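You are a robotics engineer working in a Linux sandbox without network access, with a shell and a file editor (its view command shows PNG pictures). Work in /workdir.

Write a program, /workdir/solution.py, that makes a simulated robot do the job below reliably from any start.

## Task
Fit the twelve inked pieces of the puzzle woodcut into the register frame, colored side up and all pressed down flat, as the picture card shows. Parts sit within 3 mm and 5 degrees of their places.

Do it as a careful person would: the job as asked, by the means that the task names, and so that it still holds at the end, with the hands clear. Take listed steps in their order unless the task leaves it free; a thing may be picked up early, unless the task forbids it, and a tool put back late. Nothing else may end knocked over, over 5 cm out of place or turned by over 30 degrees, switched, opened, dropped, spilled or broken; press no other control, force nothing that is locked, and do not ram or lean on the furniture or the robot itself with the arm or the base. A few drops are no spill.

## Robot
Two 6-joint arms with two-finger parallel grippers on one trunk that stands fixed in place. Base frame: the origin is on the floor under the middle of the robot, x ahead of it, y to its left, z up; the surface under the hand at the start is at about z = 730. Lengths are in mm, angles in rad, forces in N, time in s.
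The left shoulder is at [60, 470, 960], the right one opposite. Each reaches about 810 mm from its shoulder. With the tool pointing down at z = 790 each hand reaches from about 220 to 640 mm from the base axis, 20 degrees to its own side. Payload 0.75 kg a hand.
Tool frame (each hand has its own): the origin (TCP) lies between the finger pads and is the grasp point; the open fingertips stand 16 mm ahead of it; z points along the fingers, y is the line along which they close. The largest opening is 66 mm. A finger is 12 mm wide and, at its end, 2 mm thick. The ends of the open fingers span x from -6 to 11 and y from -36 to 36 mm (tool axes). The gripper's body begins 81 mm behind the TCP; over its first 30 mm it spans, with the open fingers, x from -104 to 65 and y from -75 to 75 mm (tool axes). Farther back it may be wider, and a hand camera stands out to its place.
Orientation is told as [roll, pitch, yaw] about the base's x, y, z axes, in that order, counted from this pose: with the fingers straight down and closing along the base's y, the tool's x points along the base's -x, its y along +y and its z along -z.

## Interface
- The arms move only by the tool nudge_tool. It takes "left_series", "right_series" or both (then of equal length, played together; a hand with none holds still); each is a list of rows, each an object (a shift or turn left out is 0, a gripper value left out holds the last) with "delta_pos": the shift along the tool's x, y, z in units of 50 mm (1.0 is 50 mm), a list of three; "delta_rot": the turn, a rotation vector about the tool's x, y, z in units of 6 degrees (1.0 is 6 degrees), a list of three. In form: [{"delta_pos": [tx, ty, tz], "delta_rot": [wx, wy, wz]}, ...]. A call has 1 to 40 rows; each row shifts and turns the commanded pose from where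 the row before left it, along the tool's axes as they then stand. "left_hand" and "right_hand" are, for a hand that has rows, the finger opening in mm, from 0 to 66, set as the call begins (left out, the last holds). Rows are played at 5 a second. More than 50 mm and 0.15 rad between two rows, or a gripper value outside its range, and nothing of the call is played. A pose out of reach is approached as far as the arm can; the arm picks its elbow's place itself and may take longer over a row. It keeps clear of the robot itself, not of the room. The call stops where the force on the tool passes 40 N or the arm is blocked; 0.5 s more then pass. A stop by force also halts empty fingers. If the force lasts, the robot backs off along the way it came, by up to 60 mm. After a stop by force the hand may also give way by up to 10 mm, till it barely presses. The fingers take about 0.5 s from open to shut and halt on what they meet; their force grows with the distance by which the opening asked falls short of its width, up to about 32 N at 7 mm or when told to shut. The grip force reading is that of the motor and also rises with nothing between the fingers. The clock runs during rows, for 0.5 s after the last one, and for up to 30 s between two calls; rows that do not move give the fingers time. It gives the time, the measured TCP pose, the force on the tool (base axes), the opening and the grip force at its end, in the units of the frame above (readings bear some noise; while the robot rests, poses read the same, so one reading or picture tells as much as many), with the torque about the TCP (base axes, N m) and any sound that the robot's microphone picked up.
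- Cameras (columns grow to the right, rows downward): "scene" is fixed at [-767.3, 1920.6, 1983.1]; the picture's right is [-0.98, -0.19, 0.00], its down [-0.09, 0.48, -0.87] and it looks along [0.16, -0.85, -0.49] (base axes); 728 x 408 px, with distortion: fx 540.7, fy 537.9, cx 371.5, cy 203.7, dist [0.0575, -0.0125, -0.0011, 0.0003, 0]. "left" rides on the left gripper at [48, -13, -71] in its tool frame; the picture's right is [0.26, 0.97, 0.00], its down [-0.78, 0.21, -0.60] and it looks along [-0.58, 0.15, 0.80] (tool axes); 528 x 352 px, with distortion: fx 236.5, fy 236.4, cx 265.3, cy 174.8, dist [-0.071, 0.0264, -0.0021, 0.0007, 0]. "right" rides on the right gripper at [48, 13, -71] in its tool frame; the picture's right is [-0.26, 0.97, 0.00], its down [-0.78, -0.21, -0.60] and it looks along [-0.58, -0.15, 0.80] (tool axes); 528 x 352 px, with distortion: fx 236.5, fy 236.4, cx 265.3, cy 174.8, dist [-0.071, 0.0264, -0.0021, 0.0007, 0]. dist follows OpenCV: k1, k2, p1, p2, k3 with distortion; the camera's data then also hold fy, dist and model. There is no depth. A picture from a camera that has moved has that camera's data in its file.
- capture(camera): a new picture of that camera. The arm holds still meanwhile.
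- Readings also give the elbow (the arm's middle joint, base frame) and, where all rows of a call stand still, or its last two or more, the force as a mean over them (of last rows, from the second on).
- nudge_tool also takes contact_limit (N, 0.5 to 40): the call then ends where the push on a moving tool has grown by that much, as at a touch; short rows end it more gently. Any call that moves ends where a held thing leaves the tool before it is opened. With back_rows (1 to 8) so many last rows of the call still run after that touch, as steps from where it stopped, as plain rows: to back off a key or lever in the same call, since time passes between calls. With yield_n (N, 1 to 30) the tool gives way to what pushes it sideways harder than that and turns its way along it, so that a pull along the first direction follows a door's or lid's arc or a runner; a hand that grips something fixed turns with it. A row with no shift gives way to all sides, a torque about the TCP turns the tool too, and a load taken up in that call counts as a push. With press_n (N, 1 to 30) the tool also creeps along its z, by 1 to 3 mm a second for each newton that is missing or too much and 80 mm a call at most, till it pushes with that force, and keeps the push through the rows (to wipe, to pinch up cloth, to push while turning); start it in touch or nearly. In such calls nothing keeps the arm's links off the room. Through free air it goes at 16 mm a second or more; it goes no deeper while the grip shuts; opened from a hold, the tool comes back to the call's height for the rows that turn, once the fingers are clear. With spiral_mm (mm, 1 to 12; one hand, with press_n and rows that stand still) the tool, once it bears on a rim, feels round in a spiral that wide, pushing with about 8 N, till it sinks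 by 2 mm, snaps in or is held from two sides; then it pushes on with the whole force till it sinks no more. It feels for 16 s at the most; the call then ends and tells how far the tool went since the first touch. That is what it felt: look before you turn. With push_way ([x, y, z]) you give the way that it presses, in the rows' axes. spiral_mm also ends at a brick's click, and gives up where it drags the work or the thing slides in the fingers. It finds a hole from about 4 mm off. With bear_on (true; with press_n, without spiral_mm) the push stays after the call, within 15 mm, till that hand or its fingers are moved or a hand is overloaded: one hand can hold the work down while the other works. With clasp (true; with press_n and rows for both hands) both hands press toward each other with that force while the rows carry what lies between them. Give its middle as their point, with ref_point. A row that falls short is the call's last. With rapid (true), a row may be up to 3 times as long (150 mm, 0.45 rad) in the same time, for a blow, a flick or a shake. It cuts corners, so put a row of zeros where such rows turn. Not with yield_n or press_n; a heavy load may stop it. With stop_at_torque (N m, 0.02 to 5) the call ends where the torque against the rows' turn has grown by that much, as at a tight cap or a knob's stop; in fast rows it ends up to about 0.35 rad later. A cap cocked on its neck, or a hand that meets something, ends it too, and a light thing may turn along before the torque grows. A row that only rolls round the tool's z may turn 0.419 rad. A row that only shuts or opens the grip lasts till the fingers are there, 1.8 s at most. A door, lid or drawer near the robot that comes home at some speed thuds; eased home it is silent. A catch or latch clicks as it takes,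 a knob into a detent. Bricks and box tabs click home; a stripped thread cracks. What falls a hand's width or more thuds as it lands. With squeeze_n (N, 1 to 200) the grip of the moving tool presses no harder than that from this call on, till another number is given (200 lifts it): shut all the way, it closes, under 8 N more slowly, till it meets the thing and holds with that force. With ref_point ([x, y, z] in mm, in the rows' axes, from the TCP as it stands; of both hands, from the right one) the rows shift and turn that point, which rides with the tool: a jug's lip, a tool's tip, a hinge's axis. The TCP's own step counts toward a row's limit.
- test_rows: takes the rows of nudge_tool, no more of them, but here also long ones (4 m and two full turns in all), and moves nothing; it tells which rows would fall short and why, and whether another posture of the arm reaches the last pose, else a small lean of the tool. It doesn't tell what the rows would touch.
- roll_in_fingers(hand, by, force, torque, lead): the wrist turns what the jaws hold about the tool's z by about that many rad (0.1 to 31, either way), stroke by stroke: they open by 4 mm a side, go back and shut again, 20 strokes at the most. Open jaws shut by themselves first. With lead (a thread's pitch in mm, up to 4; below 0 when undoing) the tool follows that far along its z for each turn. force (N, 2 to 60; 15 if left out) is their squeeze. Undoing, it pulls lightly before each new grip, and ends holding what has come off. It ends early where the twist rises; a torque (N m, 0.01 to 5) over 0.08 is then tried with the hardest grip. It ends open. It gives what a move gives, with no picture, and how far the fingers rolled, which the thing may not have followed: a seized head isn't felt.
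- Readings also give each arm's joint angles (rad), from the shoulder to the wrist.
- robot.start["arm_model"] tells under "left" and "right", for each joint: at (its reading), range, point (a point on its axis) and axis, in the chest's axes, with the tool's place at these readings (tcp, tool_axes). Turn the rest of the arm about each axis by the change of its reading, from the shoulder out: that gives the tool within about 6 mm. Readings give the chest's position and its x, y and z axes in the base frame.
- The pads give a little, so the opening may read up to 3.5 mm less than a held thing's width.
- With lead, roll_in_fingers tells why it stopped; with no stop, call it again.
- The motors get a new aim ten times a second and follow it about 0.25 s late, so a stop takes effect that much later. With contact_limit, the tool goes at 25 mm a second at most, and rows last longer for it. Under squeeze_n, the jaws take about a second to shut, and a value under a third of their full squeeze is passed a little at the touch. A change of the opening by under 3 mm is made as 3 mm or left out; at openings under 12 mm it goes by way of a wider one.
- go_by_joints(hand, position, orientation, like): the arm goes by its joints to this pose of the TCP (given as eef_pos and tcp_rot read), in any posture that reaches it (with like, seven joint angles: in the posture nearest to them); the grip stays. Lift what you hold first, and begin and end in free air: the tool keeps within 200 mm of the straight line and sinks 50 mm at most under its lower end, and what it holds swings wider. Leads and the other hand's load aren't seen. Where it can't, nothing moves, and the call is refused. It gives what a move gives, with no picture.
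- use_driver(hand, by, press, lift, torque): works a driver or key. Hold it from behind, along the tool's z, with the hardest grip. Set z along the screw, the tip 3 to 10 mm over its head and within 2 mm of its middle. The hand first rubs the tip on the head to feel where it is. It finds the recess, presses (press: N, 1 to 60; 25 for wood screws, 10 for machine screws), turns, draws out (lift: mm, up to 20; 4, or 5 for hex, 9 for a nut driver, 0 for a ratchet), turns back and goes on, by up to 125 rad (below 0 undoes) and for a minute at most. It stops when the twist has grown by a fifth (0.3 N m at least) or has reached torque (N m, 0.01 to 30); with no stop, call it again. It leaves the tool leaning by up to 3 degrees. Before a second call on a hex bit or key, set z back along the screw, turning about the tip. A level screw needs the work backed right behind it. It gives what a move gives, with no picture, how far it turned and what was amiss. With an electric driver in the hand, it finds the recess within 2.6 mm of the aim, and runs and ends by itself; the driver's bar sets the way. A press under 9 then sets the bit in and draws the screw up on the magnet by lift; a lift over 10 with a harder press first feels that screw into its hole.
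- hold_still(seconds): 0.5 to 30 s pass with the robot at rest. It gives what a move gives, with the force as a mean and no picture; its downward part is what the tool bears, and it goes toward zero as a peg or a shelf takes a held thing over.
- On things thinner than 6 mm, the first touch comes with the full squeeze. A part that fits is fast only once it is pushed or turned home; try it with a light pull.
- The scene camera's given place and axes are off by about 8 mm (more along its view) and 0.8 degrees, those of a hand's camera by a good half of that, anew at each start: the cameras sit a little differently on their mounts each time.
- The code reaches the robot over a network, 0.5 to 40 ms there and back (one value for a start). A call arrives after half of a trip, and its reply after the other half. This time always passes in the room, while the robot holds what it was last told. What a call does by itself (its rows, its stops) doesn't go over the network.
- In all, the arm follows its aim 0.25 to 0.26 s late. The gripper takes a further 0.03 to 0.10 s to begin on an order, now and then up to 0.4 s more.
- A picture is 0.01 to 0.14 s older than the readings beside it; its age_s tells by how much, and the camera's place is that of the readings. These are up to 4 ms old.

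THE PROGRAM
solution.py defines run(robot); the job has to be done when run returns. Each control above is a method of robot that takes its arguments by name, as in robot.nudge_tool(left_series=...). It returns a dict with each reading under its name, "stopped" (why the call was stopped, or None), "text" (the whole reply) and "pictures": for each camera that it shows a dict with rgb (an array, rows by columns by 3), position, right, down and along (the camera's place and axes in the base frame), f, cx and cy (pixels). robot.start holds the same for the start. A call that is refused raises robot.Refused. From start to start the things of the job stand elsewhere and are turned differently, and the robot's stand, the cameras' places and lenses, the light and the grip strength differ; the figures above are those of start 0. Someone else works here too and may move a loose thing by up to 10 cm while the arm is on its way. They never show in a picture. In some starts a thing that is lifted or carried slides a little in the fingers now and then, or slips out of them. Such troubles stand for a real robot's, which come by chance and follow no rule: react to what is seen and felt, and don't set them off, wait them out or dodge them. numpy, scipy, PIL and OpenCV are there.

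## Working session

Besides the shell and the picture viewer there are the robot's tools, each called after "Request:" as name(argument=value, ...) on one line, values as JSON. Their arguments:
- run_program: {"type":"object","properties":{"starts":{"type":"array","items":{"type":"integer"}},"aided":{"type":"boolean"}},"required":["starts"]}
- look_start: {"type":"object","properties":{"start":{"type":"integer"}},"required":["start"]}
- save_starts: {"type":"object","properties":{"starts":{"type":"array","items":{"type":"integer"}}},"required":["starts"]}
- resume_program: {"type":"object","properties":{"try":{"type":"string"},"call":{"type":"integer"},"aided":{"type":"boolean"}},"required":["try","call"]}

Start 0 reads:
clock: 0.0
left_eef_pos: [287.7, -7.4, 1035.1]
left_tcp_rot: [0.016, 0.007, -0.006]
left_ft_force: [0.3, 0.7, -0.1]
left_ft_torque: [-0.01, 0.01, 0.01]
left_grip_width: 65.9
left_grip_force: 0.1
left_joint angles: [1.126, 0.75, 0.0, 0.496, 0.0, 1.913, 1.121]
left_elbow: [167.0, 245.9, 1139.0]
right_eef_pos: [468.8, -353.7, 992.0]
right_tcp_rot: [-0.003, 0.018, 0.002]
right_ft_force: [0.0, 0.0, 0.7]
right_ft_torque: [-0.02, -0.02, 0.0]
right_grip_width: 65.9
right_grip_force: 0.1
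right_joint angles: [0.278, 0.25, 0.0, 1.47, 0.0, 1.44, 0.274]
right_elbow: [187.0, -434.0, 1236.2]
chest position: [0.1, -0.1, 960.1]
chest axes: [[1.0, 0.0, 0.0], [0.0, 1.0, 0.0], [0.0, 0.0, 1.0]]
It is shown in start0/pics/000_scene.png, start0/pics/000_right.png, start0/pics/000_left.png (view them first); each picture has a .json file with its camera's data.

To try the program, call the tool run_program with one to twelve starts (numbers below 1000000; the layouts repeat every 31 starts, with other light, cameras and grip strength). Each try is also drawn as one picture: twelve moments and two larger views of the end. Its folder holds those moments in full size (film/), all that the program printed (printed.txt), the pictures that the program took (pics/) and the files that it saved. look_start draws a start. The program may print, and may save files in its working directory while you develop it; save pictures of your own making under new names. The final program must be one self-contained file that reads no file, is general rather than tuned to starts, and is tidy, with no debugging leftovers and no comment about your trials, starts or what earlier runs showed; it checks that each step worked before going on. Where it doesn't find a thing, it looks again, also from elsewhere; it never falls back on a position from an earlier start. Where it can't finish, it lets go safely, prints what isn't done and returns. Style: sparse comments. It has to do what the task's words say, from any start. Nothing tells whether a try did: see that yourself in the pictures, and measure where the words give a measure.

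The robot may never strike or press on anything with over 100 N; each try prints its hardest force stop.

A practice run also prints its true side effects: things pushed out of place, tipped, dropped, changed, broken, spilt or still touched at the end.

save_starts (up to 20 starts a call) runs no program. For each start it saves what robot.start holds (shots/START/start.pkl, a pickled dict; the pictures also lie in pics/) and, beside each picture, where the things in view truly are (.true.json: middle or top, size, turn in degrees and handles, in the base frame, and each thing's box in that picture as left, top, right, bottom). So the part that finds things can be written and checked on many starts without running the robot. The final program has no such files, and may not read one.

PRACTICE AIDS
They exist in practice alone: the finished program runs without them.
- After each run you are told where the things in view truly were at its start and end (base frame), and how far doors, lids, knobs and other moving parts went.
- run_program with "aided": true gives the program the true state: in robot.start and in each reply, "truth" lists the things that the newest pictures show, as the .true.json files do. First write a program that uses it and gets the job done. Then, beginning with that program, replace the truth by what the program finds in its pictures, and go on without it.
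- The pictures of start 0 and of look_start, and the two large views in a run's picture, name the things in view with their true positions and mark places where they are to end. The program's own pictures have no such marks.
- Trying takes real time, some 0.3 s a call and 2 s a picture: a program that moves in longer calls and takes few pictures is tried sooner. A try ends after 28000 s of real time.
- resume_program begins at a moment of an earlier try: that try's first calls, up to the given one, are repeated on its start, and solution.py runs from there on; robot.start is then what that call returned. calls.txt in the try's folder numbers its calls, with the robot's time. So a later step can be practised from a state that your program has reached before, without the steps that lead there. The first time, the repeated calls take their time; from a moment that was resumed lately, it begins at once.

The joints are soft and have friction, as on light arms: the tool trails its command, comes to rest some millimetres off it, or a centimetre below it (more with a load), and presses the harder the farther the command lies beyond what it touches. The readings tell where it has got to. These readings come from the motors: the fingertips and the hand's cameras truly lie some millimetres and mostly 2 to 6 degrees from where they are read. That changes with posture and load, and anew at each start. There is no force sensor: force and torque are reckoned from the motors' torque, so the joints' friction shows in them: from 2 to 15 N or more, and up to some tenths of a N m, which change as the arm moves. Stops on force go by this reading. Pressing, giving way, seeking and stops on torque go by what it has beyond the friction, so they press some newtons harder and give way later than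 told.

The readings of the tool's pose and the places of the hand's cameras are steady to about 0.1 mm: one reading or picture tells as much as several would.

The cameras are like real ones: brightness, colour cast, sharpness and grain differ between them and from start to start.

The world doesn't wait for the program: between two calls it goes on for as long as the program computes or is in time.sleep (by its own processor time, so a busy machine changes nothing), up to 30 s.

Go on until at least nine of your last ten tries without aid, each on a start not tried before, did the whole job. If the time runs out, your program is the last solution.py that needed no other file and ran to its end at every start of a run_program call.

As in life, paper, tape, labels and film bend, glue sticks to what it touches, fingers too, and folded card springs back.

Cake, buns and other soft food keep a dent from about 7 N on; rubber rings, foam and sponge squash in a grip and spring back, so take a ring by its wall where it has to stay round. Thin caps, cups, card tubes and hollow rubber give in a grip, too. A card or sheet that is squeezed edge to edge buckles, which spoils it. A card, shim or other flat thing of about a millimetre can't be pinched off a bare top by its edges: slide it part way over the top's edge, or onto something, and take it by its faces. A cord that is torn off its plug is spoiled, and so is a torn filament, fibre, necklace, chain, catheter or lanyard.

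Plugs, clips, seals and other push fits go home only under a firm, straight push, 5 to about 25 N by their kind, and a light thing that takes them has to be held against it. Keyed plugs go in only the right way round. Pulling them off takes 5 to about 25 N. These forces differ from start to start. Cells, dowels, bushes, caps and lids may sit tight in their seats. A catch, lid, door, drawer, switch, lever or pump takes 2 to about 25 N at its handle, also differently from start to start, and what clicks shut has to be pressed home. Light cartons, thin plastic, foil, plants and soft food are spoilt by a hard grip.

```bash
cd /workdir; ls -laR . | head -50; cat start0/pics/*.json; nproc; free -g; python3 -c "import numpy, scipy, cv2, PIL; print(numpy.__version__, scipy.__version__, cv2.__version__, PIL.__version__)"; python3 --version; pip list 2>/dev/null
```

```text
.:
total 16
drwxr-xr-x  4 agent agent 4096 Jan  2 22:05 .
drwxr-xr-x 22 root  root  4096 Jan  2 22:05 ..
drwxr-xr-x  2 agent agent 4096 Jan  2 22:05 pics
drwxr-xr-x  3 agent agent 4096 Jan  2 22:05 start0

./pics:
total 8
drwxr-xr-x 2 agent agent 4096 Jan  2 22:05 .
drwxr-xr-x 4 agent agent 4096 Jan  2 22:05 ..

./start0:
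total 12
drwxr-xr-x 3 agent agent 4096 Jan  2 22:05 .
drwxr-xr-x 4 agent agent 4096 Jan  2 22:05 ..
drwxr-xr-x 2 agent agent 4096 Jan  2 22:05 pics

./start0/pics:
total 1028
drwxr-xr-x 2 agent agent   4096 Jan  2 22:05 .
drwxr-xr-x 3 agent agent   4096 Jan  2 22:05 ..
-rw-r--r-- 1 agent agent    274 Jan  1  1970 000_left.json
-rw-r--r-- 1 agent agent 251108 Jan  1  1970 000_left.png
-rw-r--r-- 1 agent agent    274 Jan  1  1970 000_right.json
-rw-r--r-- 1 agent agent 275054 Jan  1  1970 000_right.png
-rw-r--r-- 1 agent agent    278 Jan  1  1970 000_scene.json
-rw-r--r-- 1 agent agent 498409 Jan  1  1970 000_scene.png
{"position": [240.9, -20.7, 1106.5], "right": [-0.2513, 0.9677, 0.0174], "down": [0.7812, 0.1922, 0.5941], "along": [0.5716, 0.1629, -0.8042], "f": 236.5, "cx": 265.3, "cy": 174.8, "fy": 236.4, "dist": [-0.071, 0.0264, -0.0021, 0.0007, 0], "model": "radial", "age_s": 0.121}{"position": [422.0, -343.0, 1065.0], "right": [0.2547, 0.967, -0.0079], "down": [0.786, -0.2022, 0.5843], "along": [0.5634, -0.155, -0.8116], "f": 236.5, "cx": 265.3, "cy": 174.8, "fy": 236.4, "dist": [-0.071, 0.0264, -0.0021, 0.0007, 0], "model": "radial", "age_s": 0.131}{"position": [-767.3, 1920.6, 1983.1], "right": [-0.9819, -0.1895, 0.0], "down": [-0.0935, 0.4844, -0.8699], "along": [0.1648, -0.8541, -0.4933], "f": 540.7, "cx": 371.5, "cy": 203.7, "fy": 537.9, "dist": [0.0575, -0.0125, -0.0011, 0.0003, 0], "model": "radial", "age_s": 0.121}2
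               total        used        free      shared  buff/cache   available
Mem:               3           0           3           0           0           3
Swap:              0           0           0
2.3.5 1.16.1 4.12.0 12.3.0
Python 3.13.15
```

View /workdir/start0/pics/000_scene.png

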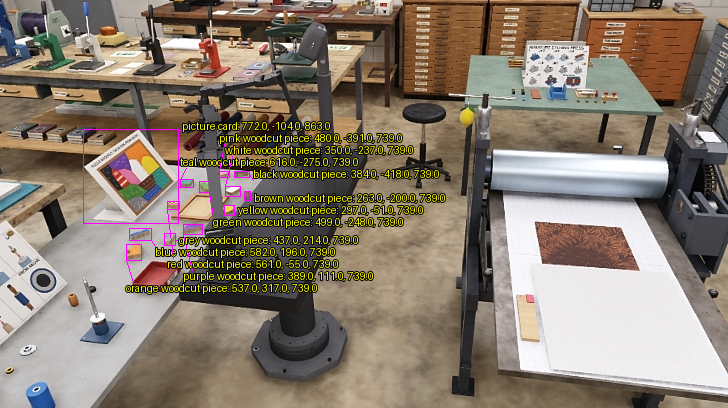

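View /workdir/start0/pics/000_right.png

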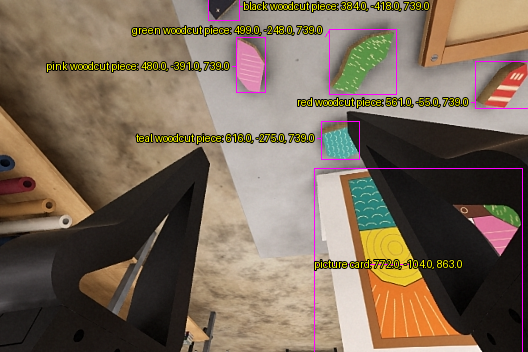

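View /workdir/start0/pics/000_left.png

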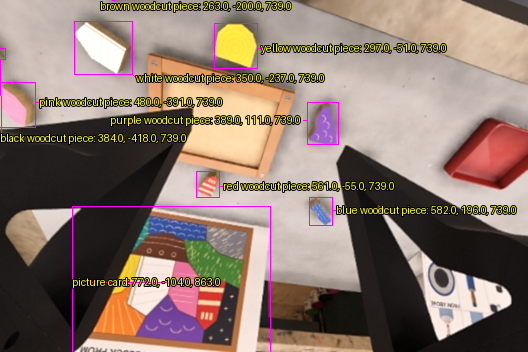

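Request:
save_starts(starts=[0,1,2,3,4,5,6,7,8,9,10,11,12,13,14,15,16,17,18,19])

```text
shots/0: start.pkl, pics/000_scene.true.json, pics/000_right.true.json, pics/000_left.true.json
shots/1: start.pkl, pics/000_scene.true.json, pics/000_right.true.json, pics/000_left.true.json
shots/2: start.pkl, pics/000_scene.true.json, pics/000_right.true.json, pics/000_left.true.json
shots/3: start.pkl, pics/000_scene.true.json, pics/000_right.true.json, pics/000_left.true.json
shots/4: start.pkl, pics/000_scene.true.json, pics/000_right.true.json, pics/000_left.true.json
shots/5: start.pkl, pics/000_scene.true.json, pics/000_right.true.json, pics/000_left.true.json
shots/6: start.pkl, pics/000_scene.true.json, pics/000_right.true.json, pics/000_left.true.json
shots/7: start.pkl, pics/000_scene.true.json, pics/000_right.true.json, pics/000_left.true.json
shots/8: start.pkl, pics/000_scene.true.json, pics/000_right.true.json, pics/000_left.true.json
shots/9: start.pkl, pics/000_scene.true.json, pics/000_right.true.json, pics/000_left.true.json
shots/10: start.pkl, pics/000_scene.true.json, pics/000_right.true.json, pics/000_left.true.json
shots/11: start.pkl, pics/000_scene.true.json, pics/000_right.true.json, pics/000_left.true.json
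shots/12: start.pkl, pics/000_scene.true.json, pics/000_right.true.json, pics/000_left.true.json
shots/13: start.pkl, pics/000_scene.true.json, pics/000_right.true.json, pics/000_left.true.json
shots/14: start.pkl, pics/000_scene.true.json, pics/000_right.true.json, pics/000_left.true.json
shots/15: start.pkl, pics/000_scene.true.json, pics/000_right.true.json, pics/000_left.true.json
shots/16: start.pkl, pics/000_scene.true.json, pics/000_right.true.json, pics/000_left.true.json
shots/17: start.pkl, pics/000_scene.true.json, pics/000_right.true.json, pics/000_left.true.json
shots/18: start.pkl, pics/000_scene.true.json, pics/000_right.true.json, pics/000_left.true.json
shots/19: start.pkl, pics/000_scene.true.json, pics/000_right.true.json, pics/000_left.true.json
```

Request:
look_start(start=1)

```text
clock: 0.0
left_eef_pos: [400.9, 588.6, 961.6]
left_tcp_rot: [-0.007, 0.03, 0.002]
left_ft_force: [-0.4, 0.3, -0.5]
left_ft_torque: [-0.01, -0.03, -0.02]
left_grip_width: 66.0
left_grip_force: 0.0
left_joint angles: [-0.332, 0.075, 0.0, 1.812, -0.003, 1.285, -0.33]
left_elbow: [138.1, 496.8, 1254.8]
right_eef_pos: [353.1, -340.1, 998.6]
right_tcp_rot: [-0.005, 0.012, 0.002]
right_ft_force: [-0.1, -0.3, 0.0]
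right_ft_torque: [-0.01, -0.01, 0.0]
right_grip_width: 66.0
right_grip_force: 0.0
right_joint angles: [0.417, -0.096, 0.0, 1.888, 0.0, 1.363, 0.415]
right_elbow: [88.0, -458.1, 1264.0]
chest position: [-0.2, 0.3, 960.0]
chest axes: [[1.0, 0.0, 0.0], [0.0, 1.0, 0.0], [0.0, 0.0, 1.0]]
pictures: runs/002_start1/pics/000_scene.png, runs/002_start1/pics/000_right.png, runs/002_start1/pics/000_left.png
```

```bash
cd /workdir; ls shots/0 shots/0/pics pics; cat shots/0/pics/000_scene.true.json; echo; python3 -c "
import pickle
d=pickle.load(open('shots/0/start.pkl','rb'))
for k,v in d.items():
    if k=='pictures':
        for c,p in v.items():
            print(c,{a:(b.shape if hasattr(b,'shape') else b) for a,b in p.items()})
    else: print(k,repr(v))
"
```

```text
pics:

shots/0:
pics
start.pkl

shots/0/pics:
000_left.json
000_left.png
000_left.true.json
000_right.json
000_right.png
000_right.true.json
000_scene.json
000_scene.png
000_scene.true.json
{"time_s": 0.0, "things": [{"name": "grey woodcut piece", "centre": [437.0, 214.0, 739.0], "size": [55.0, 37.0, 18.0], "yaw": 118.0, "tilt": 0, "foot_top_z": [730.0, 748.0], "box": [164, 233, 175, 245]}, {"name": "blue woodcut piece", "centre": [582.0, 196.0, 739.0], "size": [77.0, 23.0, 18.0], "yaw": -131.0, "tilt": 0, "foot_top_z": [730.0, 748.0], "box": [129, 228, 151, 240]}, {"name": "teal woodcut piece", "centre": [616.0, -275.0, 739.0], "size": [55.0, 49.0, 18.0], "yaw": -171.0, "tilt": 0, "foot_top_z": [730.0, 748.0], "box": [180, 179, 193, 187]}, {"name": "green woodcut piece", "centre": [499.0, -248.0, 739.0], "size": [79.0, 51.0, 18.0], "yaw": 157.0, "tilt": 0, "foot_top_z": [730.0, 748.0], "box": [199, 181, 209, 192]}, {"name": "brown woodcut piece", "centre": [263.0, -200.0, 739.0], "size": [69.0, 31.0, 18.0], "yaw":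 -70.0, "tilt": 0, "foot_top_z": [730.0, 748.0], "box": [244, 191, 250, 200]}, {"name": "yellow woodcut piece", "centre": [297.0, -51.0, 739.0], "size": [53.0, 48.0, 18.0], "yaw": 87.0, "tilt": 0, "foot_top_z": [730.0, 748.0], "box": [224, 205, 234, 215]}, {"name": "white woodcut piece", "centre": [350.0, -237.0, 739.0], "size": [41.0, 63.0, 18.0], "yaw": 158.0, "tilt": 0, "foot_top_z": [730.0, 748.0], "box": [225, 186, 240, 196]}, {"name": "pink woodcut piece", "centre": [480.0, -391.0, 739.0], "size": [37.0, 59.0, 18.0], "yaw": 69.0, "tilt": 0, "foot_top_z": [730.0, 748.0], "box": [219, 171, 229, 177]}, {"name": "red woodcut piece", "centre": [561.0, -55.0, 739.0], "size": [31.0, 55.0, 18.0], "yaw": 72.0, "tilt": 0, "foot_top_z": [730.0, 748.0], "box": [167, 201, 179, 209]}, {"name": "black woodcut piece", "centre": [384.0, -418.0, 739.0], "size": [33.0, 68.0, 18.0], "yaw": -63.0, "tilt": 0, "foot_top_z": [730.0, 748.0], "box": [234, 171, 249, 177]}, {"name": "purple woodcut piece", "centre": [389.0, 111.0, 739.0], "size": [73.0, 46.0, 18.0], "yaw": 34.0, "tilt": 0, "foot_top_z": [730.0, 748.0], "box": [183, 224, 202, 234]}, {"name": "orange woodcut piece", "centre": [537.0, 317.0, 739.0], "size": [77.0, 53.0, 18.0], "yaw": 125.0, "tilt": 0, "foot_top_z": [730.0, 748.0], "box": [126, 244, 141, 260]}, {"name": "picture card", "centre": [772.0, -104.0, 863.0], "size": [420.0, 193.0, 265.0], "yaw": -89.0, "tilt": 0, "foot_top_z": [730.0, 995.0], "box": [83, 129, 178, 223]}]}
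stopped None
text 'clock: 0.0\nleft_eef_pos: [287.7, -7.4, 1035.1]\nleft_tcp_rot: [0.016, 0.007, -0.006]\nleft_ft_force: [0.3, 0.7, -0.1]\nleft_ft_torque: [-0.01, 0.01, 0.01]\nleft_grip_width: 65.9\nleft_grip_force: 0.1\nleft_joint angles: [1.126, 0.75, 0.0, 0.496, 0.0, 1.913, 1.121]\nleft_elbow: [167.0, 245.9, 1139.0]\nright_eef_pos: [468.8, -353.7, 992.0]\nright_tcp_rot: [-0.003, 0.018, 0.002]\nright_ft_force: [0.0, 0.0, 0.7]\nright_ft_torque: [-0.02, -0.02, 0.0]\nright_grip_width: 65.9\nright_grip_force: 0.1\nright_joint angles: [0.278, 0.25, 0.0, 1.47, 0.0, 1.44, 0.274]\nright_elbow: [187.0, -434.0, 1236.2]\nchest position: [0.1, -0.1, 960.1]\nchest axes: [[1.0, 0.0, 0.0], [0.0, 1.0, 0.0], [0.0, 0.0, 1.0]]'
clock 0.0
left_eef_pos [287.7, -7.4, 1035.1]
left_tcp_rot [0.016, 0.007, -0.006]
left_ft_force [0.3, 0.7, -0.1]
left_ft_torque [-0.01, 0.01, 0.01]
left_grip_width 65.9
left_grip_force 0.1
left_joint angles [1.126, 0.75, 0.0, 0.496, 0.0, 1.913, 1.121]
left_elbow [167.0, 245.9, 1139.0]
right_eef_pos [468.8, -353.7, 992.0]
right_tcp_rot [-0.003, 0.018, 0.002]
right_ft_force [0.0, 0.0, 0.7]
right_ft_torque [-0.02, -0.02, 0.0]
right_grip_width 65.9
right_grip_force 0.1
right_joint angles [0.278, 0.25, 0.0, 1.47, 0.0, 1.44, 0.274]
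right_elbow [187.0, -434.0, 1236.2]
chest position [0.1, -0.1, 960.1]
chest axes [[1.0, 0.0, 0.0], [0.0, 1.0, 0.0], [0.0, 0.0, 1.0]]
scene {'position': (3,), 'right': (3,), 'down': (3,), 'along': (3,), 'f': 540.7, 'cx': 371.5, 'cy': 203.7, 'fy': 537.9, 'dist': (5,), 'model': 'radial', 'age_s': 0.121, 'rgb': (408, 728, 3)}
right {'position': (3,), 'right': (3,), 'down': (3,), 'along': (3,), 'f': 236.5, 'cx': 265.3, 'cy': 174.8, 'fy': 236.4, 'dist': (5,), 'model': 'radial', 'age_s': 0.131, 'rgb': (352, 528, 3)}
left {'position': (3,), 'right': (3,), 'down': (3,), 'along': (3,), 'f': 236.5, 'cx': 265.3, 'cy': 174.8, 'fy': 236.4, 'dist': (5,), 'model': 'radial', 'age_s': 0.121, 'rgb': (352, 528, 3)}
arm_model {'left': {'at': [1.12521, 0.74979, 0.0, 0.49585, 0.0007, 1.91358, 1.11998], 'range': [[-3.05433, 3.05433], [-1.81514, 1.22173], [0.0, 0.0], [0.03491, 3.10669], [-3.05433, 3.05433], [-1.8326, 2.19911], [-3.05433, 3.05433]], 'point': [[60.0, 470.0, -48.0], [60.0, 470.0, 0.0], [60.0, 470.0, 0.0], [166.9, 246.2, 178.9], [248.6, 75.1, 242.8], [289.4, -10.4, 274.8], [288.5, -8.7, 170.0]], 'axis': [[0.0, 0.0, -1.0], [0.9024, 0.4309, 0.0], [0.0, 0.0, 0.0], [0.9024, 0.4309, 0.0], [-0.4083, 0.8551, -0.3194], [0.9025, 0.4307, -0.0006], [0.0082, -0.0158, 0.9998]], 'slides': [False, False, False, False, False, False, False], 'tcp': [287.8, -7.2, 75.1], 'tool_axes': [[-1.0, 0.0047, 0.0075], [0.0048, 0.9999, 0.0157], [-0.0074, 0.0158, -0.9998]]}, 'right': {'at': [0.27663, 0.24976, 0.0, 1.46922, 0.00087, 1.44059, 0.27471], 'range': [[-3.05433, 3.05433], [-1.81514, 1.22173], [0.0, 0.0], [0.03491, 3.10669], [-3.05433, 3.05433], [-1.8326, 2.19911], [-3.05433, 3.05433]], 'point': [[60.0, -470.0, -48.1], [60.0, -470.0, 0.0], [60.0, -470.0, 0.0], [186.8, -434.0, 276.0], [377.1, -380.0, 246.5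], [472.3, -352.9, 231.7], [470.4, -353.4, 127.0]], 'axis': [[0.0, 0.0, 1.0], [-0.2731, 0.962, 0.0], [0.0, 0.0, 0.0], [-0.2731, 0.962, 0.0], [0.9514, 0.2702, -0.1476], [-0.273, 0.962, 0.0009], [-0.0175, -0.0041, -0.9998]], 'slides': [False, False, False, False, False, False, False], 'tcp': [468.9, -353.8, 32.0], 'tool_axes': [[-0.9999, -0.001, 0.0167], [-0.0011, 1.0, -0.0041], [-0.0167, -0.0041, -0.9999]]}}
```

View /workdir/runs/002_start1/pics/000_scene.png

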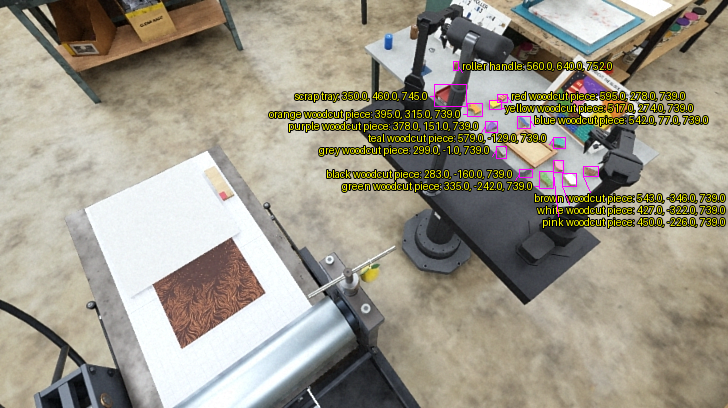

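```bash
cd /workdir; cat > /tmp/a.py <<'E'
import json,glob,pickle,numpy as np,cv2
for s in range(20):
    th={}
    for c in ['scene','left','right']:
        for t in json.load(open(f'shots/{s}/pics/000_{c}.true.json'))['things']:
            th[t['name']]=t
    d=pickle.load(open(f'shots/{s}/start.pkl','rb'))
    print('---',s,d['left_eef_pos'],d['right_eef_pos'],d['pictures']['scene']['position'],d['pictures']['scene']['f'],d['pictures']['left']['f'],d['pictures']['right']['f'],d['pictures']['left']['rgb'].shape)
    if s<6:
      for n,t in th.items():
        print('  ',n,t['centre'],t['size'],t['yaw'],t['tilt'],{k:v for k,v in t.items() if k not in('name','centre','size','yaw','tilt','box','foot_top_z')})
    else:
        print('  ',[ (n.split()[0],[int(x) for x in t['centre']]+[t['tilt']]) for n,t in th.items()])
ims=[]
for s in range(8):
    d=pickle.load(open(f'shots/{s}/start.pkl','rb'))
    ims.append(np.hstack([cv2.resize(d['pictures'][c]['rgb'],(528,352)) for c in ['scene','left','right']]))
cv2.imwrite('/tmp/m0.png',np.vstack(ims[:4])[:,:,::-1])
cv2.imwrite('/tmp/m1.png',np.vstack(ims[4:])[:,:,::-1])
E
python3 /tmp/a.py
```

```text
--- 0 [287.7, -7.4, 1035.1] [468.8, -353.7, 992.0] [-767.3 1920.6 1983.1] 540.7 236.5 236.5 (352, 528, 3)
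   grey woodcut piece [437.0, 214.0, 739.0] [55.0, 37.0, 18.0] 118.0 0 {}
   blue woodcut piece [582.0, 196.0, 739.0] [77.0, 23.0, 18.0] -131.0 0 {}
   teal woodcut piece [616.0, -275.0, 739.0] [55.0, 49.0, 18.0] -171.0 0 {}
   green woodcut piece [499.0, -248.0, 739.0] [79.0, 51.0, 18.0] 157.0 0 {}
   brown woodcut piece [263.0, -200.0, 739.0] [69.0, 31.0, 18.0] -70.0 0 {}
   yellow woodcut piece [297.0, -51.0, 739.0] [53.0, 48.0, 18.0] 87.0 0 {}
   white woodcut piece [350.0, -237.0, 739.0] [41.0, 63.0, 18.0] 158.0 0 {}
   pink woodcut piece [480.0, -391.0, 739.0] [37.0, 59.0, 18.0] 69.0 0 {}
   red woodcut piece [561.0, -55.0, 739.0] [31.0, 55.0, 18.0] 72.0 0 {}
   black woodcut piece [384.0, -418.0, 739.0] [33.0, 68.0, 18.0] -63.0 0 {}
   purple woodcut piece [389.0, 111.0, 739.0] [73.0, 46.0, 18.0] 34.0 0 {}
   orange woodcut piece [537.0, 317.0, 739.0] [77.0, 53.0, 18.0] 125.0 0 {}
   picture card [772.0, -104.0, 863.0] [420.0, 193.0, 265.0] -89.0 0 {}
--- 1 [400.9, 588.6, 961.6] [353.1, -340.1, 998.6] [-938.8 -547.2 2133.7] 343.7 236.5 236.5 (352, 528, 3)
   grey woodcut piece [299.0, -1.0, 739.0] [55.0, 37.0, 18.0] -105.0 0 {}
   blue woodcut piece [542.0, 77.0, 739.0] [77.0, 23.0, 18.0] -99.0 0 {}
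   teal woodcut piece [579.0, -129.0, 739.0] [55.0, 49.0, 18.0] -148.0 0 {}
   green woodcut piece [335.0, -242.0, 739.0] [79.0, 51.0, 18.0] 92.0 0 {}
   brown woodcut piece [543.0, -346.0, 739.0] [69.0, 31.0, 18.0] -63.0 0 {}
   yellow woodcut piece [517.0, 274.0, 739.0] [53.0, 48.0, 18.0] -8.0 0 {}
   white woodcut piece [427.0, -322.0, 739.0] [41.0, 63.0, 18.0] 165.0 0 {}
   pink woodcut piece [450.0, -226.0, 739.0] [37.0, 59.0, 18.0] -48.0 0 {}
   red woodcut piece [595.0, 278.0, 739.0] [31.0, 55.0, 18.0] -90.0 0 {}
   black woodcut piece [283.0, -160.0, 739.0] [33.0, 68.0, 18.0] 93.0 0 {}
   purple woodcut piece [378.0, 151.0, 739.0] [73.0, 46.0, 18.0] 24.0 0 {}
   orange woodcut piece [395.0, 315.0, 739.0] [77.0, 53.0, 18.0] -93.0 0 {}
   roller spindle [380.0, 750.0, 846.0] [44.0, 44.0, 220.0] -90.0 0 {}
   scrap tray [350.0, 460.0, 745.0] [140.0, 120.0, 30.0] -90.0 0 {}
   roller handle [560.0, 640.0, 752.0] [25.0, 24.0, 45.0] -90.0 0 {}
   knurled end nut [550.0, 560.0, 738.0] [26.0, 25.0, 17.0] -90.0 0 {}
--- 2 [324.9, 137.4, 1001.3] [358.5, -213.3, 1022.8] [-623.8 1253.2 1876.2] 403.9 236.5 236.5 (352, 528, 3)
   grey woodcut piece [586.0, 78.0, 739.0] [55.0, 37.0, 18.0] 58.0 0 {}
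   blue woodcut piece [336.0, 180.0, 739.0] [77.0, 23.0, 18.0] -15.0 0 {}
   teal woodcut piece [594.0, -176.0, 739.0] [55.0, 49.0, 18.0] 169.0 0 {}
   green woodcut piece [304.0, 47.0, 739.0] [79.0, 51.0, 18.0] -110.0 0 {}
   brown woodcut piece [563.0, -51.0, 739.0] [69.0, 31.0, 18.0] 167.0 0 {}
   yellow woodcut piece [481.0, 412.0, 739.0] [53.0, 48.0, 18.0] -127.0 0 {}
   white woodcut piece [392.0, -141.0, 739.0] [41.0, 63.0, 18.0] 146.0 0 {}
   pink woodcut piece [352.0, -278.0, 739.0] [37.0, 59.0, 18.0] 61.0 0 {}
   red woodcut piece [597.0, 319.0, 739.0] [31.0, 55.0, 18.0] -26.0 0 {}
   black woodcut piece [484.0, -207.0, 739.0] [33.0, 68.0, 18.0] 140.0 0 {}
   purple woodcut piece [320.0, 313.0, 739.0] [73.0, 46.0, 18.0] 0.0 0 {}
   orange woodcut piece [549.0, 219.0, 739.0] [77.0, 53.0, 18.0] 44.0 0 {}
--- 3 [281.7, 62.6, 1066.6] [474.7, -329.6, 980.5] [  55.3 1317.4 1630.2] 371.2 236.5 236.5 (352, 528, 3)
   grey woodcut piece [473.0, 137.0, 739.0] [55.0, 37.0, 18.0] -139.0 0 {}
   blue woodcut piece [337.0, 325.0, 739.0] [77.0, 23.0, 18.0] 87.0 0 {}
   teal woodcut piece [560.0, -59.0, 739.0] [55.0, 49.0, 18.0] 159.0 0 {}
   green woodcut piece [376.0, -310.0, 739.0] [79.0, 51.0, 18.0] -168.0 0 {}
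   brown woodcut piece [405.0, -228.0, 739.0] [69.0, 31.0, 18.0] 7.0 0 {}
   yellow woodcut piece [355.0, 172.0, 739.0] [53.0, 48.0, 18.0] 80.0 0 {}
   white woodcut piece [433.0, -155.0, 739.0] [41.0, 63.0, 18.0] 73.0 0 {}
   pink woodcut piece [490.0, -333.0, 739.0] [37.0, 59.0, 18.0] -71.0 0 {}
   red woodcut piece [564.0, 93.0, 739.0] [31.0, 55.0, 18.0] -168.0 0 {}
   black woodcut piece [309.0, -128.0, 739.0] [33.0, 68.0, 18.0] 169.0 0 {}
   purple woodcut piece [248.0, 48.0, 739.0] [73.0, 46.0, 18.0] -65.0 0 {}
   orange woodcut piece [466.0, 309.0, 739.0] [77.0, 53.0, 18.0] -149.0 0 {}
   picture card [779.0, -55.0, 863.0] [420.0, 193.0, 265.0] -96.0 0 {}
--- 4 [350.8, 24.4, 988.2] [368.5, -397.8, 1038.3] [ -480.5 -1288.6  1625.4] 394.9 236.5 236.5 (352, 528, 3)
   grey woodcut piece [345.0, 51.0, 739.0] [55.0, 37.0, 18.0] 61.0 0 {}
   blue woodcut piece [609.0, -51.0, 739.0] [77.0, 23.0, 18.0] 100.0 0 {}
   teal woodcut piece [594.0, -204.0, 739.0] [55.0, 49.0, 18.0] 94.0 0 {}
   green woodcut piece [352.0, -231.0, 739.0] [79.0, 51.0, 18.0] 16.0 0 {}
   brown woodcut piece [449.0, -350.0, 739.0] [69.0, 31.0, 18.0] -49.0 0 {}
   yellow woodcut piece [539.0, 189.0, 739.0] [53.0, 48.0, 18.0] -93.0 0 {}
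   white woodcut piece [335.0, -110.0, 739.0] [41.0, 63.0, 18.0] 77.0 0 {}
   pink woodcut piece [539.0, -339.0, 739.0] [37.0, 59.0, 18.0] 19.0 0 {}
   red woodcut piece [617.0, 157.0, 739.0] [31.0, 55.0, 18.0] 158.0 0 {}
   black woodcut piece [341.0, -384.0, 739.0] [33.0, 68.0, 18.0] 80.0 0 {}
   purple woodcut piece [380.0, 234.0, 739.0] [73.0, 46.0, 18.0] -72.0 0 {}
   orange woodcut piece [333.0, 359.0, 739.0] [77.0, 53.0, 18.0] -25.0 0 {}
--- 5 [333.0, 115.9, 980.2] [369.1, -194.1, 993.2] [ -381.8 -1902.2  2009.8] 540.7 236.5 236.5 (352, 528, 3)
   grey woodcut piece [538.0, 381.0, 739.0] [55.0, 37.0, 18.0] -114.0 0 {}
   blue woodcut piece [460.0, 312.0, 739.0] [77.0, 23.0, 18.0] 116.0 0 {}
   teal woodcut piece [547.0, -108.0, 739.0] [55.0, 49.0, 18.0] -89.0 0 {}
   green woodcut piece [582.0, -269.0, 739.0] [79.0, 51.0, 18.0] -146.0 0 {}
   brown woodcut piece [431.0, -299.0, 739.0] [69.0, 31.0, 18.0] 25.0 0 {}
   yellow woodcut piece [355.0, 79.0, 739.0] [53.0, 48.0, 18.0] 2.0 0 {}
   white woodcut piece [468.0, -208.0, 739.0] [41.0, 63.0, 18.0] 164.0 0 {}
   pink woodcut piece [319.0, -240.0, 739.0] [37.0, 59.0, 18.0] 148.0 0 {}
   red woodcut piece [542.0, 469.0, 739.0] [31.0, 55.0, 18.0] -99.0 0 {}
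   black woodcut piece [369.0, -112.0, 739.0] [33.0, 68.0, 18.0] -165.0 0 {}
   purple woodcut piece [574.0, 248.0, 739.0] [73.0, 46.0, 18.0] -81.0 0 {}
   orange woodcut piece [721.0, 335.0, 739.0] [77.0, 53.0, 18.0] -110.0 0 {}
--- 6 [284.5, 43.6, 1068.8] [345.0, -235.7, 1042.8] [-143.6 1342.5 1690.6] 355.7 236.5 236.5 (352, 528, 3)
   [('grey', [707, 301, 739, 0]), ('blue', [292, 197, 739, 0]), ('teal', [514, -154, 739, 0]), ('green', [354, -273, 739, 0]), ('brown', [465, -319, 739, 0]), ('yellow', [352, 32, 739, 0]), ('white', [414, -152, 739, 0]), ('pink', [557, -335, 739, 0]), ('red', [594, -33, 739, 0]), ('black', [675, -261, 739, 0]), ('purple', [376, 323, 739, 0]), ('orange', [440, 221, 739, 0])]
--- 7 [328.7, 128.3, 1022.6] [335.5, -107.3, 979.9] [ -53.8 1378.9 1698.9] 375.8 236.5 236.5 (352, 528, 3)
   [('grey', [434, 401, 739, 0]), ('blue', [582, 185, 739, 0]), ('teal', [430, -141, 739, 0]), ('green', [585, 40, 739, 0]), ('brown', [298, -79, 739, 0]), ('yellow', [284, 302, 739, 0]), ('white', [370, -235, 739, 0]), ('pink', [635, -194, 739, 0]), ('red', [303, 143, 739, 0]), ('black', [554, -169, 739, 0]), ('purple', [575, 454, 739, 0]), ('orange', [447, 276, 739, 0])]
--- 8 [337.2, 103.2, 1017.2] [323.2, -139.8, 1026.7] [-1379.1  -949.3  2050.7] 540.7 236.5 236.5 (352, 528, 3)
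   [('grey', [367, 310, 739, 0]), ('blue', [427, 193, 739, 0]), ('teal', [601, -218, 739, 0]), ('green', [350, -104, 739, 0]), ('brown', [613, -30, 739, 0]), ('yellow', [328, 112, 739, 0]), ('white', [357, 35, 739, 0]), ('pink', [619, 86, 739, 0]), ('red', [540, 175, 739, 0]), ('black', [552, -319, 739, 0]), ('purple', [463, 321, 739, 0]), ('orange', [652, 316, 739, 0])]
--- 9 [278.4, 76.0, 1058.9] [336.2, -297.7, 1042.0] [-269.8 1965.3 2024.1] 540.7 236.5 236.5 (352, 528, 3)
   [('grey', [571, 356, 739, 0]), ('blue', [418, 270, 739, 0]), ('teal', [493, -258, 739, 0]), ('green', [661, -297, 739, 0]), ('brown', [252, -40, 739, 0]), ('yellow', [365, 177, 739, 0]), ('white', [370, -307, 739, 0]), ('pink', [473, -404, 739, 0]), ('red', [604, 57, 739, 0]), ('black', [318, -204, 739, 0]), ('purple', [324, -98, 739, 0]), ('orange', [518, 197, 739, 0])]
--- 10 [344.7, 71.9, 998.9] [368.4, -283.4, 1052.3] [ -580.  -1297.1  2200.8] 490.6 236.5 236.5 (352, 528, 3)
   [('grey', [319, 299, 739, 0]), ('blue', [556, -85, 739, 0]), ('teal', [376, -207, 739, 0]), ('green', [457, -238, 739, 0]), ('brown', [417, -361, 739, 0]), ('yellow', [388, 129, 739, 0]), ('white', [330, -322, 739, 0]), ('pink', [502, -342, 739, 0]), ('red', [289, 200, 739, 0]), ('black', [280, -126, 739, 0]), ('purple', [436, 314, 739, 0]), ('orange', [556, 266, 739, 0])]
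--- 11 [367.3, 197.0, 1000.8] [346.7, -61.2, 1008.0] [  83.9 2067.8 2036.7] 540.7 236.5 236.5 (352, 528, 3)
   [('grey', [429, 449, 739, 0]), ('blue', [296, 147, 739, 0]), ('teal', [564, -166, 739, 0]), ('green', [563, 3, 739, 0]), ('brown', [480, -143, 739, 0]), ('yellow', [306, 28, 739, 0]), ('white', [379, -156, 739, 0]), ('pink', [527, -269, 739, 0]), ('red', [298, 361, 739, 0]), ('black', [380, -49, 739, 0]), ('purple', [278, 241, 739, 0]), ('orange', [544, 286, 739, 0])]
--- 12 [325.4, 136.0, 998.1] [323.1, -143.0, 1048.4] [-876.7 -657.8 2057.7] 426.4 236.5 236.5 (352, 528, 3)
   [('grey', [479, 239, 739, 0]), ('blue', [531, 342, 739, 0]), ('teal', [304, 70, 739, 0]), ('green', [402, -80, 739, 0]), ('brown', [295, -121, 739, 0]), ('yellow', [307, 259, 739, 0]), ('white', [294, -215, 739, 0]), ('pink', [501, -140, 739, 0]), ('red', [417, 334, 739, 0]), ('black', [555, 10, 739, 0]), ('purple', [494, 434, 739, 0]), ('orange', [587, 162, 739, 0])]
--- 13 [341.8, 87.0, 966.7] [452.3, -266.5, 967.5] [ -276.4 -1506.   1918.3] 504.5 236.5 236.5 (352, 528, 3)
   [('grey', [588, 261, 739, 0]), ('blue', [613, -34, 739, 0]), ('teal', [625, -129, 739, 0]), ('green', [322, -216, 739, 0]), ('brown', [417, -231, 739, 0]), ('yellow', [496, 182, 739, 0]), ('white', [341, -70, 739, 0]), ('pink', [489, -369, 739, 0]), ('red', [641, 105, 739, 0]), ('black', [583, -293, 739, 0]), ('purple', [469, 373, 739, 0]), ('orange', [413, 189, 739, 0])]
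--- 14 [329.1, 127.7, 1039.8] [377.3, -176.4, 964.2] [-378.5 -968.4 1963.7] 389.6 236.5 236.5 (352, 528, 3)
   [('grey', [616, 197, 739, 0]), ('blue', [451, 206, 739, 0]), ('teal', [626, -141, 739, 0]), ('green', [521, -306, 739, 0]), ('brown', [392, -296, 739, 0]), ('yellow', [472, 319, 739, 0]), ('white', [535, -129, 739, 0]), ('pink', [370, -91, 739, 0]), ('red', [293, 109, 739, 0]), ('black', [235, 30, 739, 0]), ('purple', [360, 391, 739, 0]), ('orange', [273, 186, 739, 0])]
--- 15 [364.1, 203.4, 996.4] [273.2, -91.9, 1068.1] [-382.7 1734.8 1933.8] 492.4 236.5 236.5 (352, 528, 3)
   [('grey', [465, 413, 739, 0]), ('blue', [380, 226, 739, 0]), ('teal', [486, -150, 739, 0]), ('green', [311, -89, 739, 0]), ('brown', [636, -220, 739, 0]), ('yellow', [394, 319, 739, 0]), ('white', [526, -60, 739, 0]), ('pink', [455, -238, 739, 0]), ('red', [558, 188, 739, 0]), ('black', [294, 14, 739, 0]), ('purple', [324, 462, 739, 0]), ('orange', [558, 378, 739, 0]), ('picture', [743, 136, 863, 0])]
--- 16 [344.6, 72.3, 1017.2] [341.8, -240.4, 1070.3] [-236.   907.3 2108.4] 395.3 236.5 236.5 (352, 528, 3)
   [('grey', [540, 217, 739, 0]), ('blue', [443, 91, 739, 0]), ('teal', [385, -333, 739, 0]), ('green', [302, -217, 739, 0]), ('brown', [401, -207, 739, 0]), ('yellow', [541, 56, 739, 0]), ('white', [301, -380, 739, 0]), ('pink', [504, -332, 739, 0]), ('red', [554, -44, 739, 0]), ('black', [617, -149, 739, 0]), ('purple', [294, -106, 739, 0]), ('orange', [337, 220, 739, 0])]
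--- 17 [388.0, 289.1, 974.0] [282.0, -56.6, 941.9] [-278.5 1832.8 1824.4] 465.5 236.5 236.5 (352, 528, 3)
   [('grey', [611, 263, 739, 0]), ('blue', [372, 331, 739, 0]), ('teal', [606, 78, 739, 0]), ('green', [360, 50, 739, 0]), ('brown', [364, -41, 739, 0]), ('yellow', [339, 255, 739, 0]), ('white', [325, -163, 739, 0]), ('pink', [465, -135, 739, 0]), ('red', [543, 342, 739, 0]), ('black', [345, 135, 739, 0]), ('purple', [589, 490, 739, 0]), ('orange', [427, 527, 739, 0])]
--- 18 [342.9, 78.7, 980.1] [360.5, -210.4, 1049.3] [-1077.   -811.6  1738.1] 415.6 236.5 236.5 (352, 528, 3)
   [('grey', [385, 93, 739, 0]), ('blue', [414, 282, 739, 0]), ('teal', [577, -198, 739, 0]), ('green', [391, -133, 739, 0]), ('brown', [493, -190, 739, 0]), ('yellow', [575, 259, 739, 0]), ('white', [428, -286, 739, 0]), ('pink', [686, -210, 739, 0]), ('red', [472, 399, 739, 0]), ('black', [404, -11, 739, 0]), ('purple', [679, 142, 739, 0]), ('orange', [638, 389, 739, 0])]
--- 19 [284.6, 46.6, 1043.8] [401.7, -354.5, 966.7] [-1046.7  -750.8  1999. ] 423.6 236.5 236.5 (352, 528, 3)
   [('grey', [363, 92, 739, 0]), ('blue', [323, -144, 739, 0]), ('teal', [572, -31, 739, 0]), ('green', [312, -268, 739, 0]), ('brown', [506, -348, 739, 0]), ('yellow', [528, 211, 739, 0]), ('white', [559, -132, 739, 0]), ('pink', [404, -341, 739, 0]), ('red', [476, 127, 739, 0]), ('black', [591, -251, 739, 0]), ('purple', [603, 111, 739, 0]), ('orange', [637, 221, 739, 0])]
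```

View /tmp/m0.png

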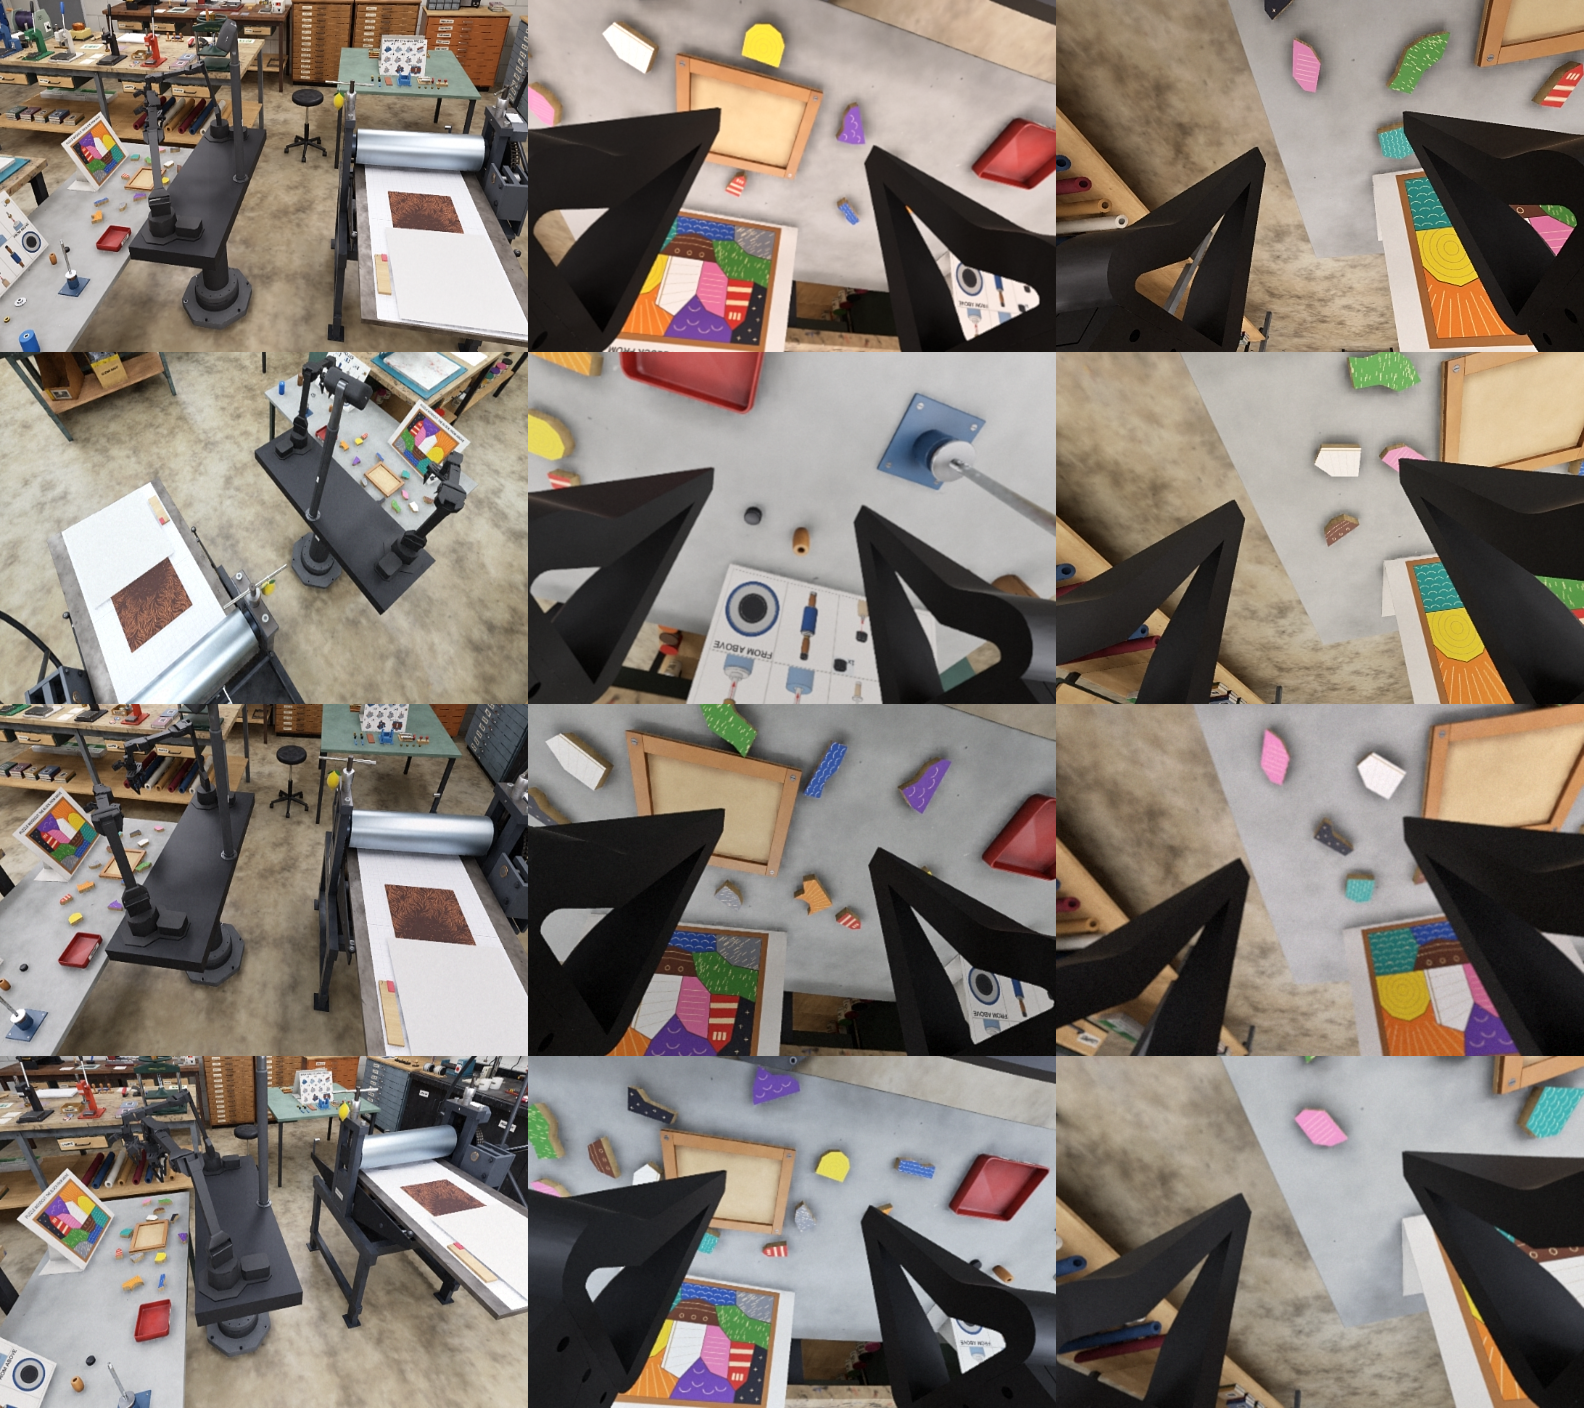

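```bash
mkdir -p /workdir/dev; cd /workdir; cat > solution.py <<'E'
import numpy as np, time, pickle
from scipy.spatial.transform import Rotation as Rot
R0=np.diag([-1.,1,-1])
def rmat(rpy): return Rot.from_euler('xyz',rpy).as_matrix()@R0
def rows_to(p0,Ra,p1,Rb,step=40,ang=0.12,tail=0):
    rv=Rot.from_matrix(Ra.T@Rb).as_rotvec()
    n=int(max(1,np.ceil(np.linalg.norm(p1-p0)/step),np.ceil(np.linalg.norm(rv)/ang)))
    rows=[];R=Ra
    for i in range(n):
        rows.append({'delta_pos':list(map(float,R.T@(p1-p0)/n/50)),'delta_rot':list(map(float,rv/n/np.radians(6)))})
        R=R@Rot.from_rotvec(rv/n).as_matrix()
    return rows+[{'delta_pos':[0,0,0]}]*tail
def run(robot):
    log=[]
    s=robot.start
    print([a for a in dir(robot) if not a.startswith('_')])
    print(s.get('truth'))
    def go(h,p,rpy,**k):
        nonlocal s
        t=time.time()
        rows=rows_to(np.array(s[h+'_eef_pos']),rmat(s[h+'_tcp_rot']),np.array(p,float),rmat(rpy),tail=2)
        s=robot.nudge_tool(**{h+'_series':rows},**k)
        print('go',h,p,rpy,'->',s[h+'_eef_pos'],s[h+'_tcp_rot'],s['clock'],s['stopped'],list(s['pictures']),round(time.time()-t,2))
        log.append(s)
    def cap(h):
        t=time.time()
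        r=robot.capture(camera=h)
        print('cap',list(r.keys()),round(time.time()-t,2))
        log.append(r)
        return r
    go('left',[330,300,1000],[0,0,0])
    print(s['text']); print(s.keys())
    go('right',[400,-60,900],[0,0.5,0])
    r=cap('right'); print(r['text']); print(r.get('truth'))
    go('right',[440,-60,830],[0,0.5,0])
    cap('right')
    go('right',[420,-60,790],[0,0.0,0])
    cap('right')
    go('right',[560,-100,900],[0,-0.4,0])
    cap('right')
    go('right',[630,-100,890],[0,-0.4,0])
    cap('right')
    go('right',[450,-200,900],[0,0,0])
    for i in range(10):
        t=time.time()
        s=robot.nudge_tool(right_series=[{'delta_pos':[0.02,0,0]}])
        print(s['right_eef_pos'],s['right_tcp_rot'],s['right_ft_force'],s['clock'],round(time.time()-t,2))
    for i in range(10):
        s=robot.nudge_tool(right_series=[{'delta_pos':[-0.02,0,0]}])
        print(s['right_eef_pos'],s['right_tcp_rot'],s['right_ft_force'],s['clock'])
    for i in range(6):
        s=robot.nudge_tool(right_series=[{'delta_pos':[0,0.02,0]}])
        print(s['right_eef_pos'],s['right_tcp_rot'],s['right_ft_force'],s['clock'])
    for i in range(6):
        s=robot.nudge_tool(right_series=[{'delta_pos':[0,-0.02,0]}])
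        print(s['right_eef_pos'],s['right_tcp_rot'],s['right_ft_force'],s['clock'])
    print(robot.test_rows(right_series=[{'delta_pos':[0,10,0]}]))
    pickle.dump(log,open('log.pkl','wb'))
E
```

```text
(no output)
```

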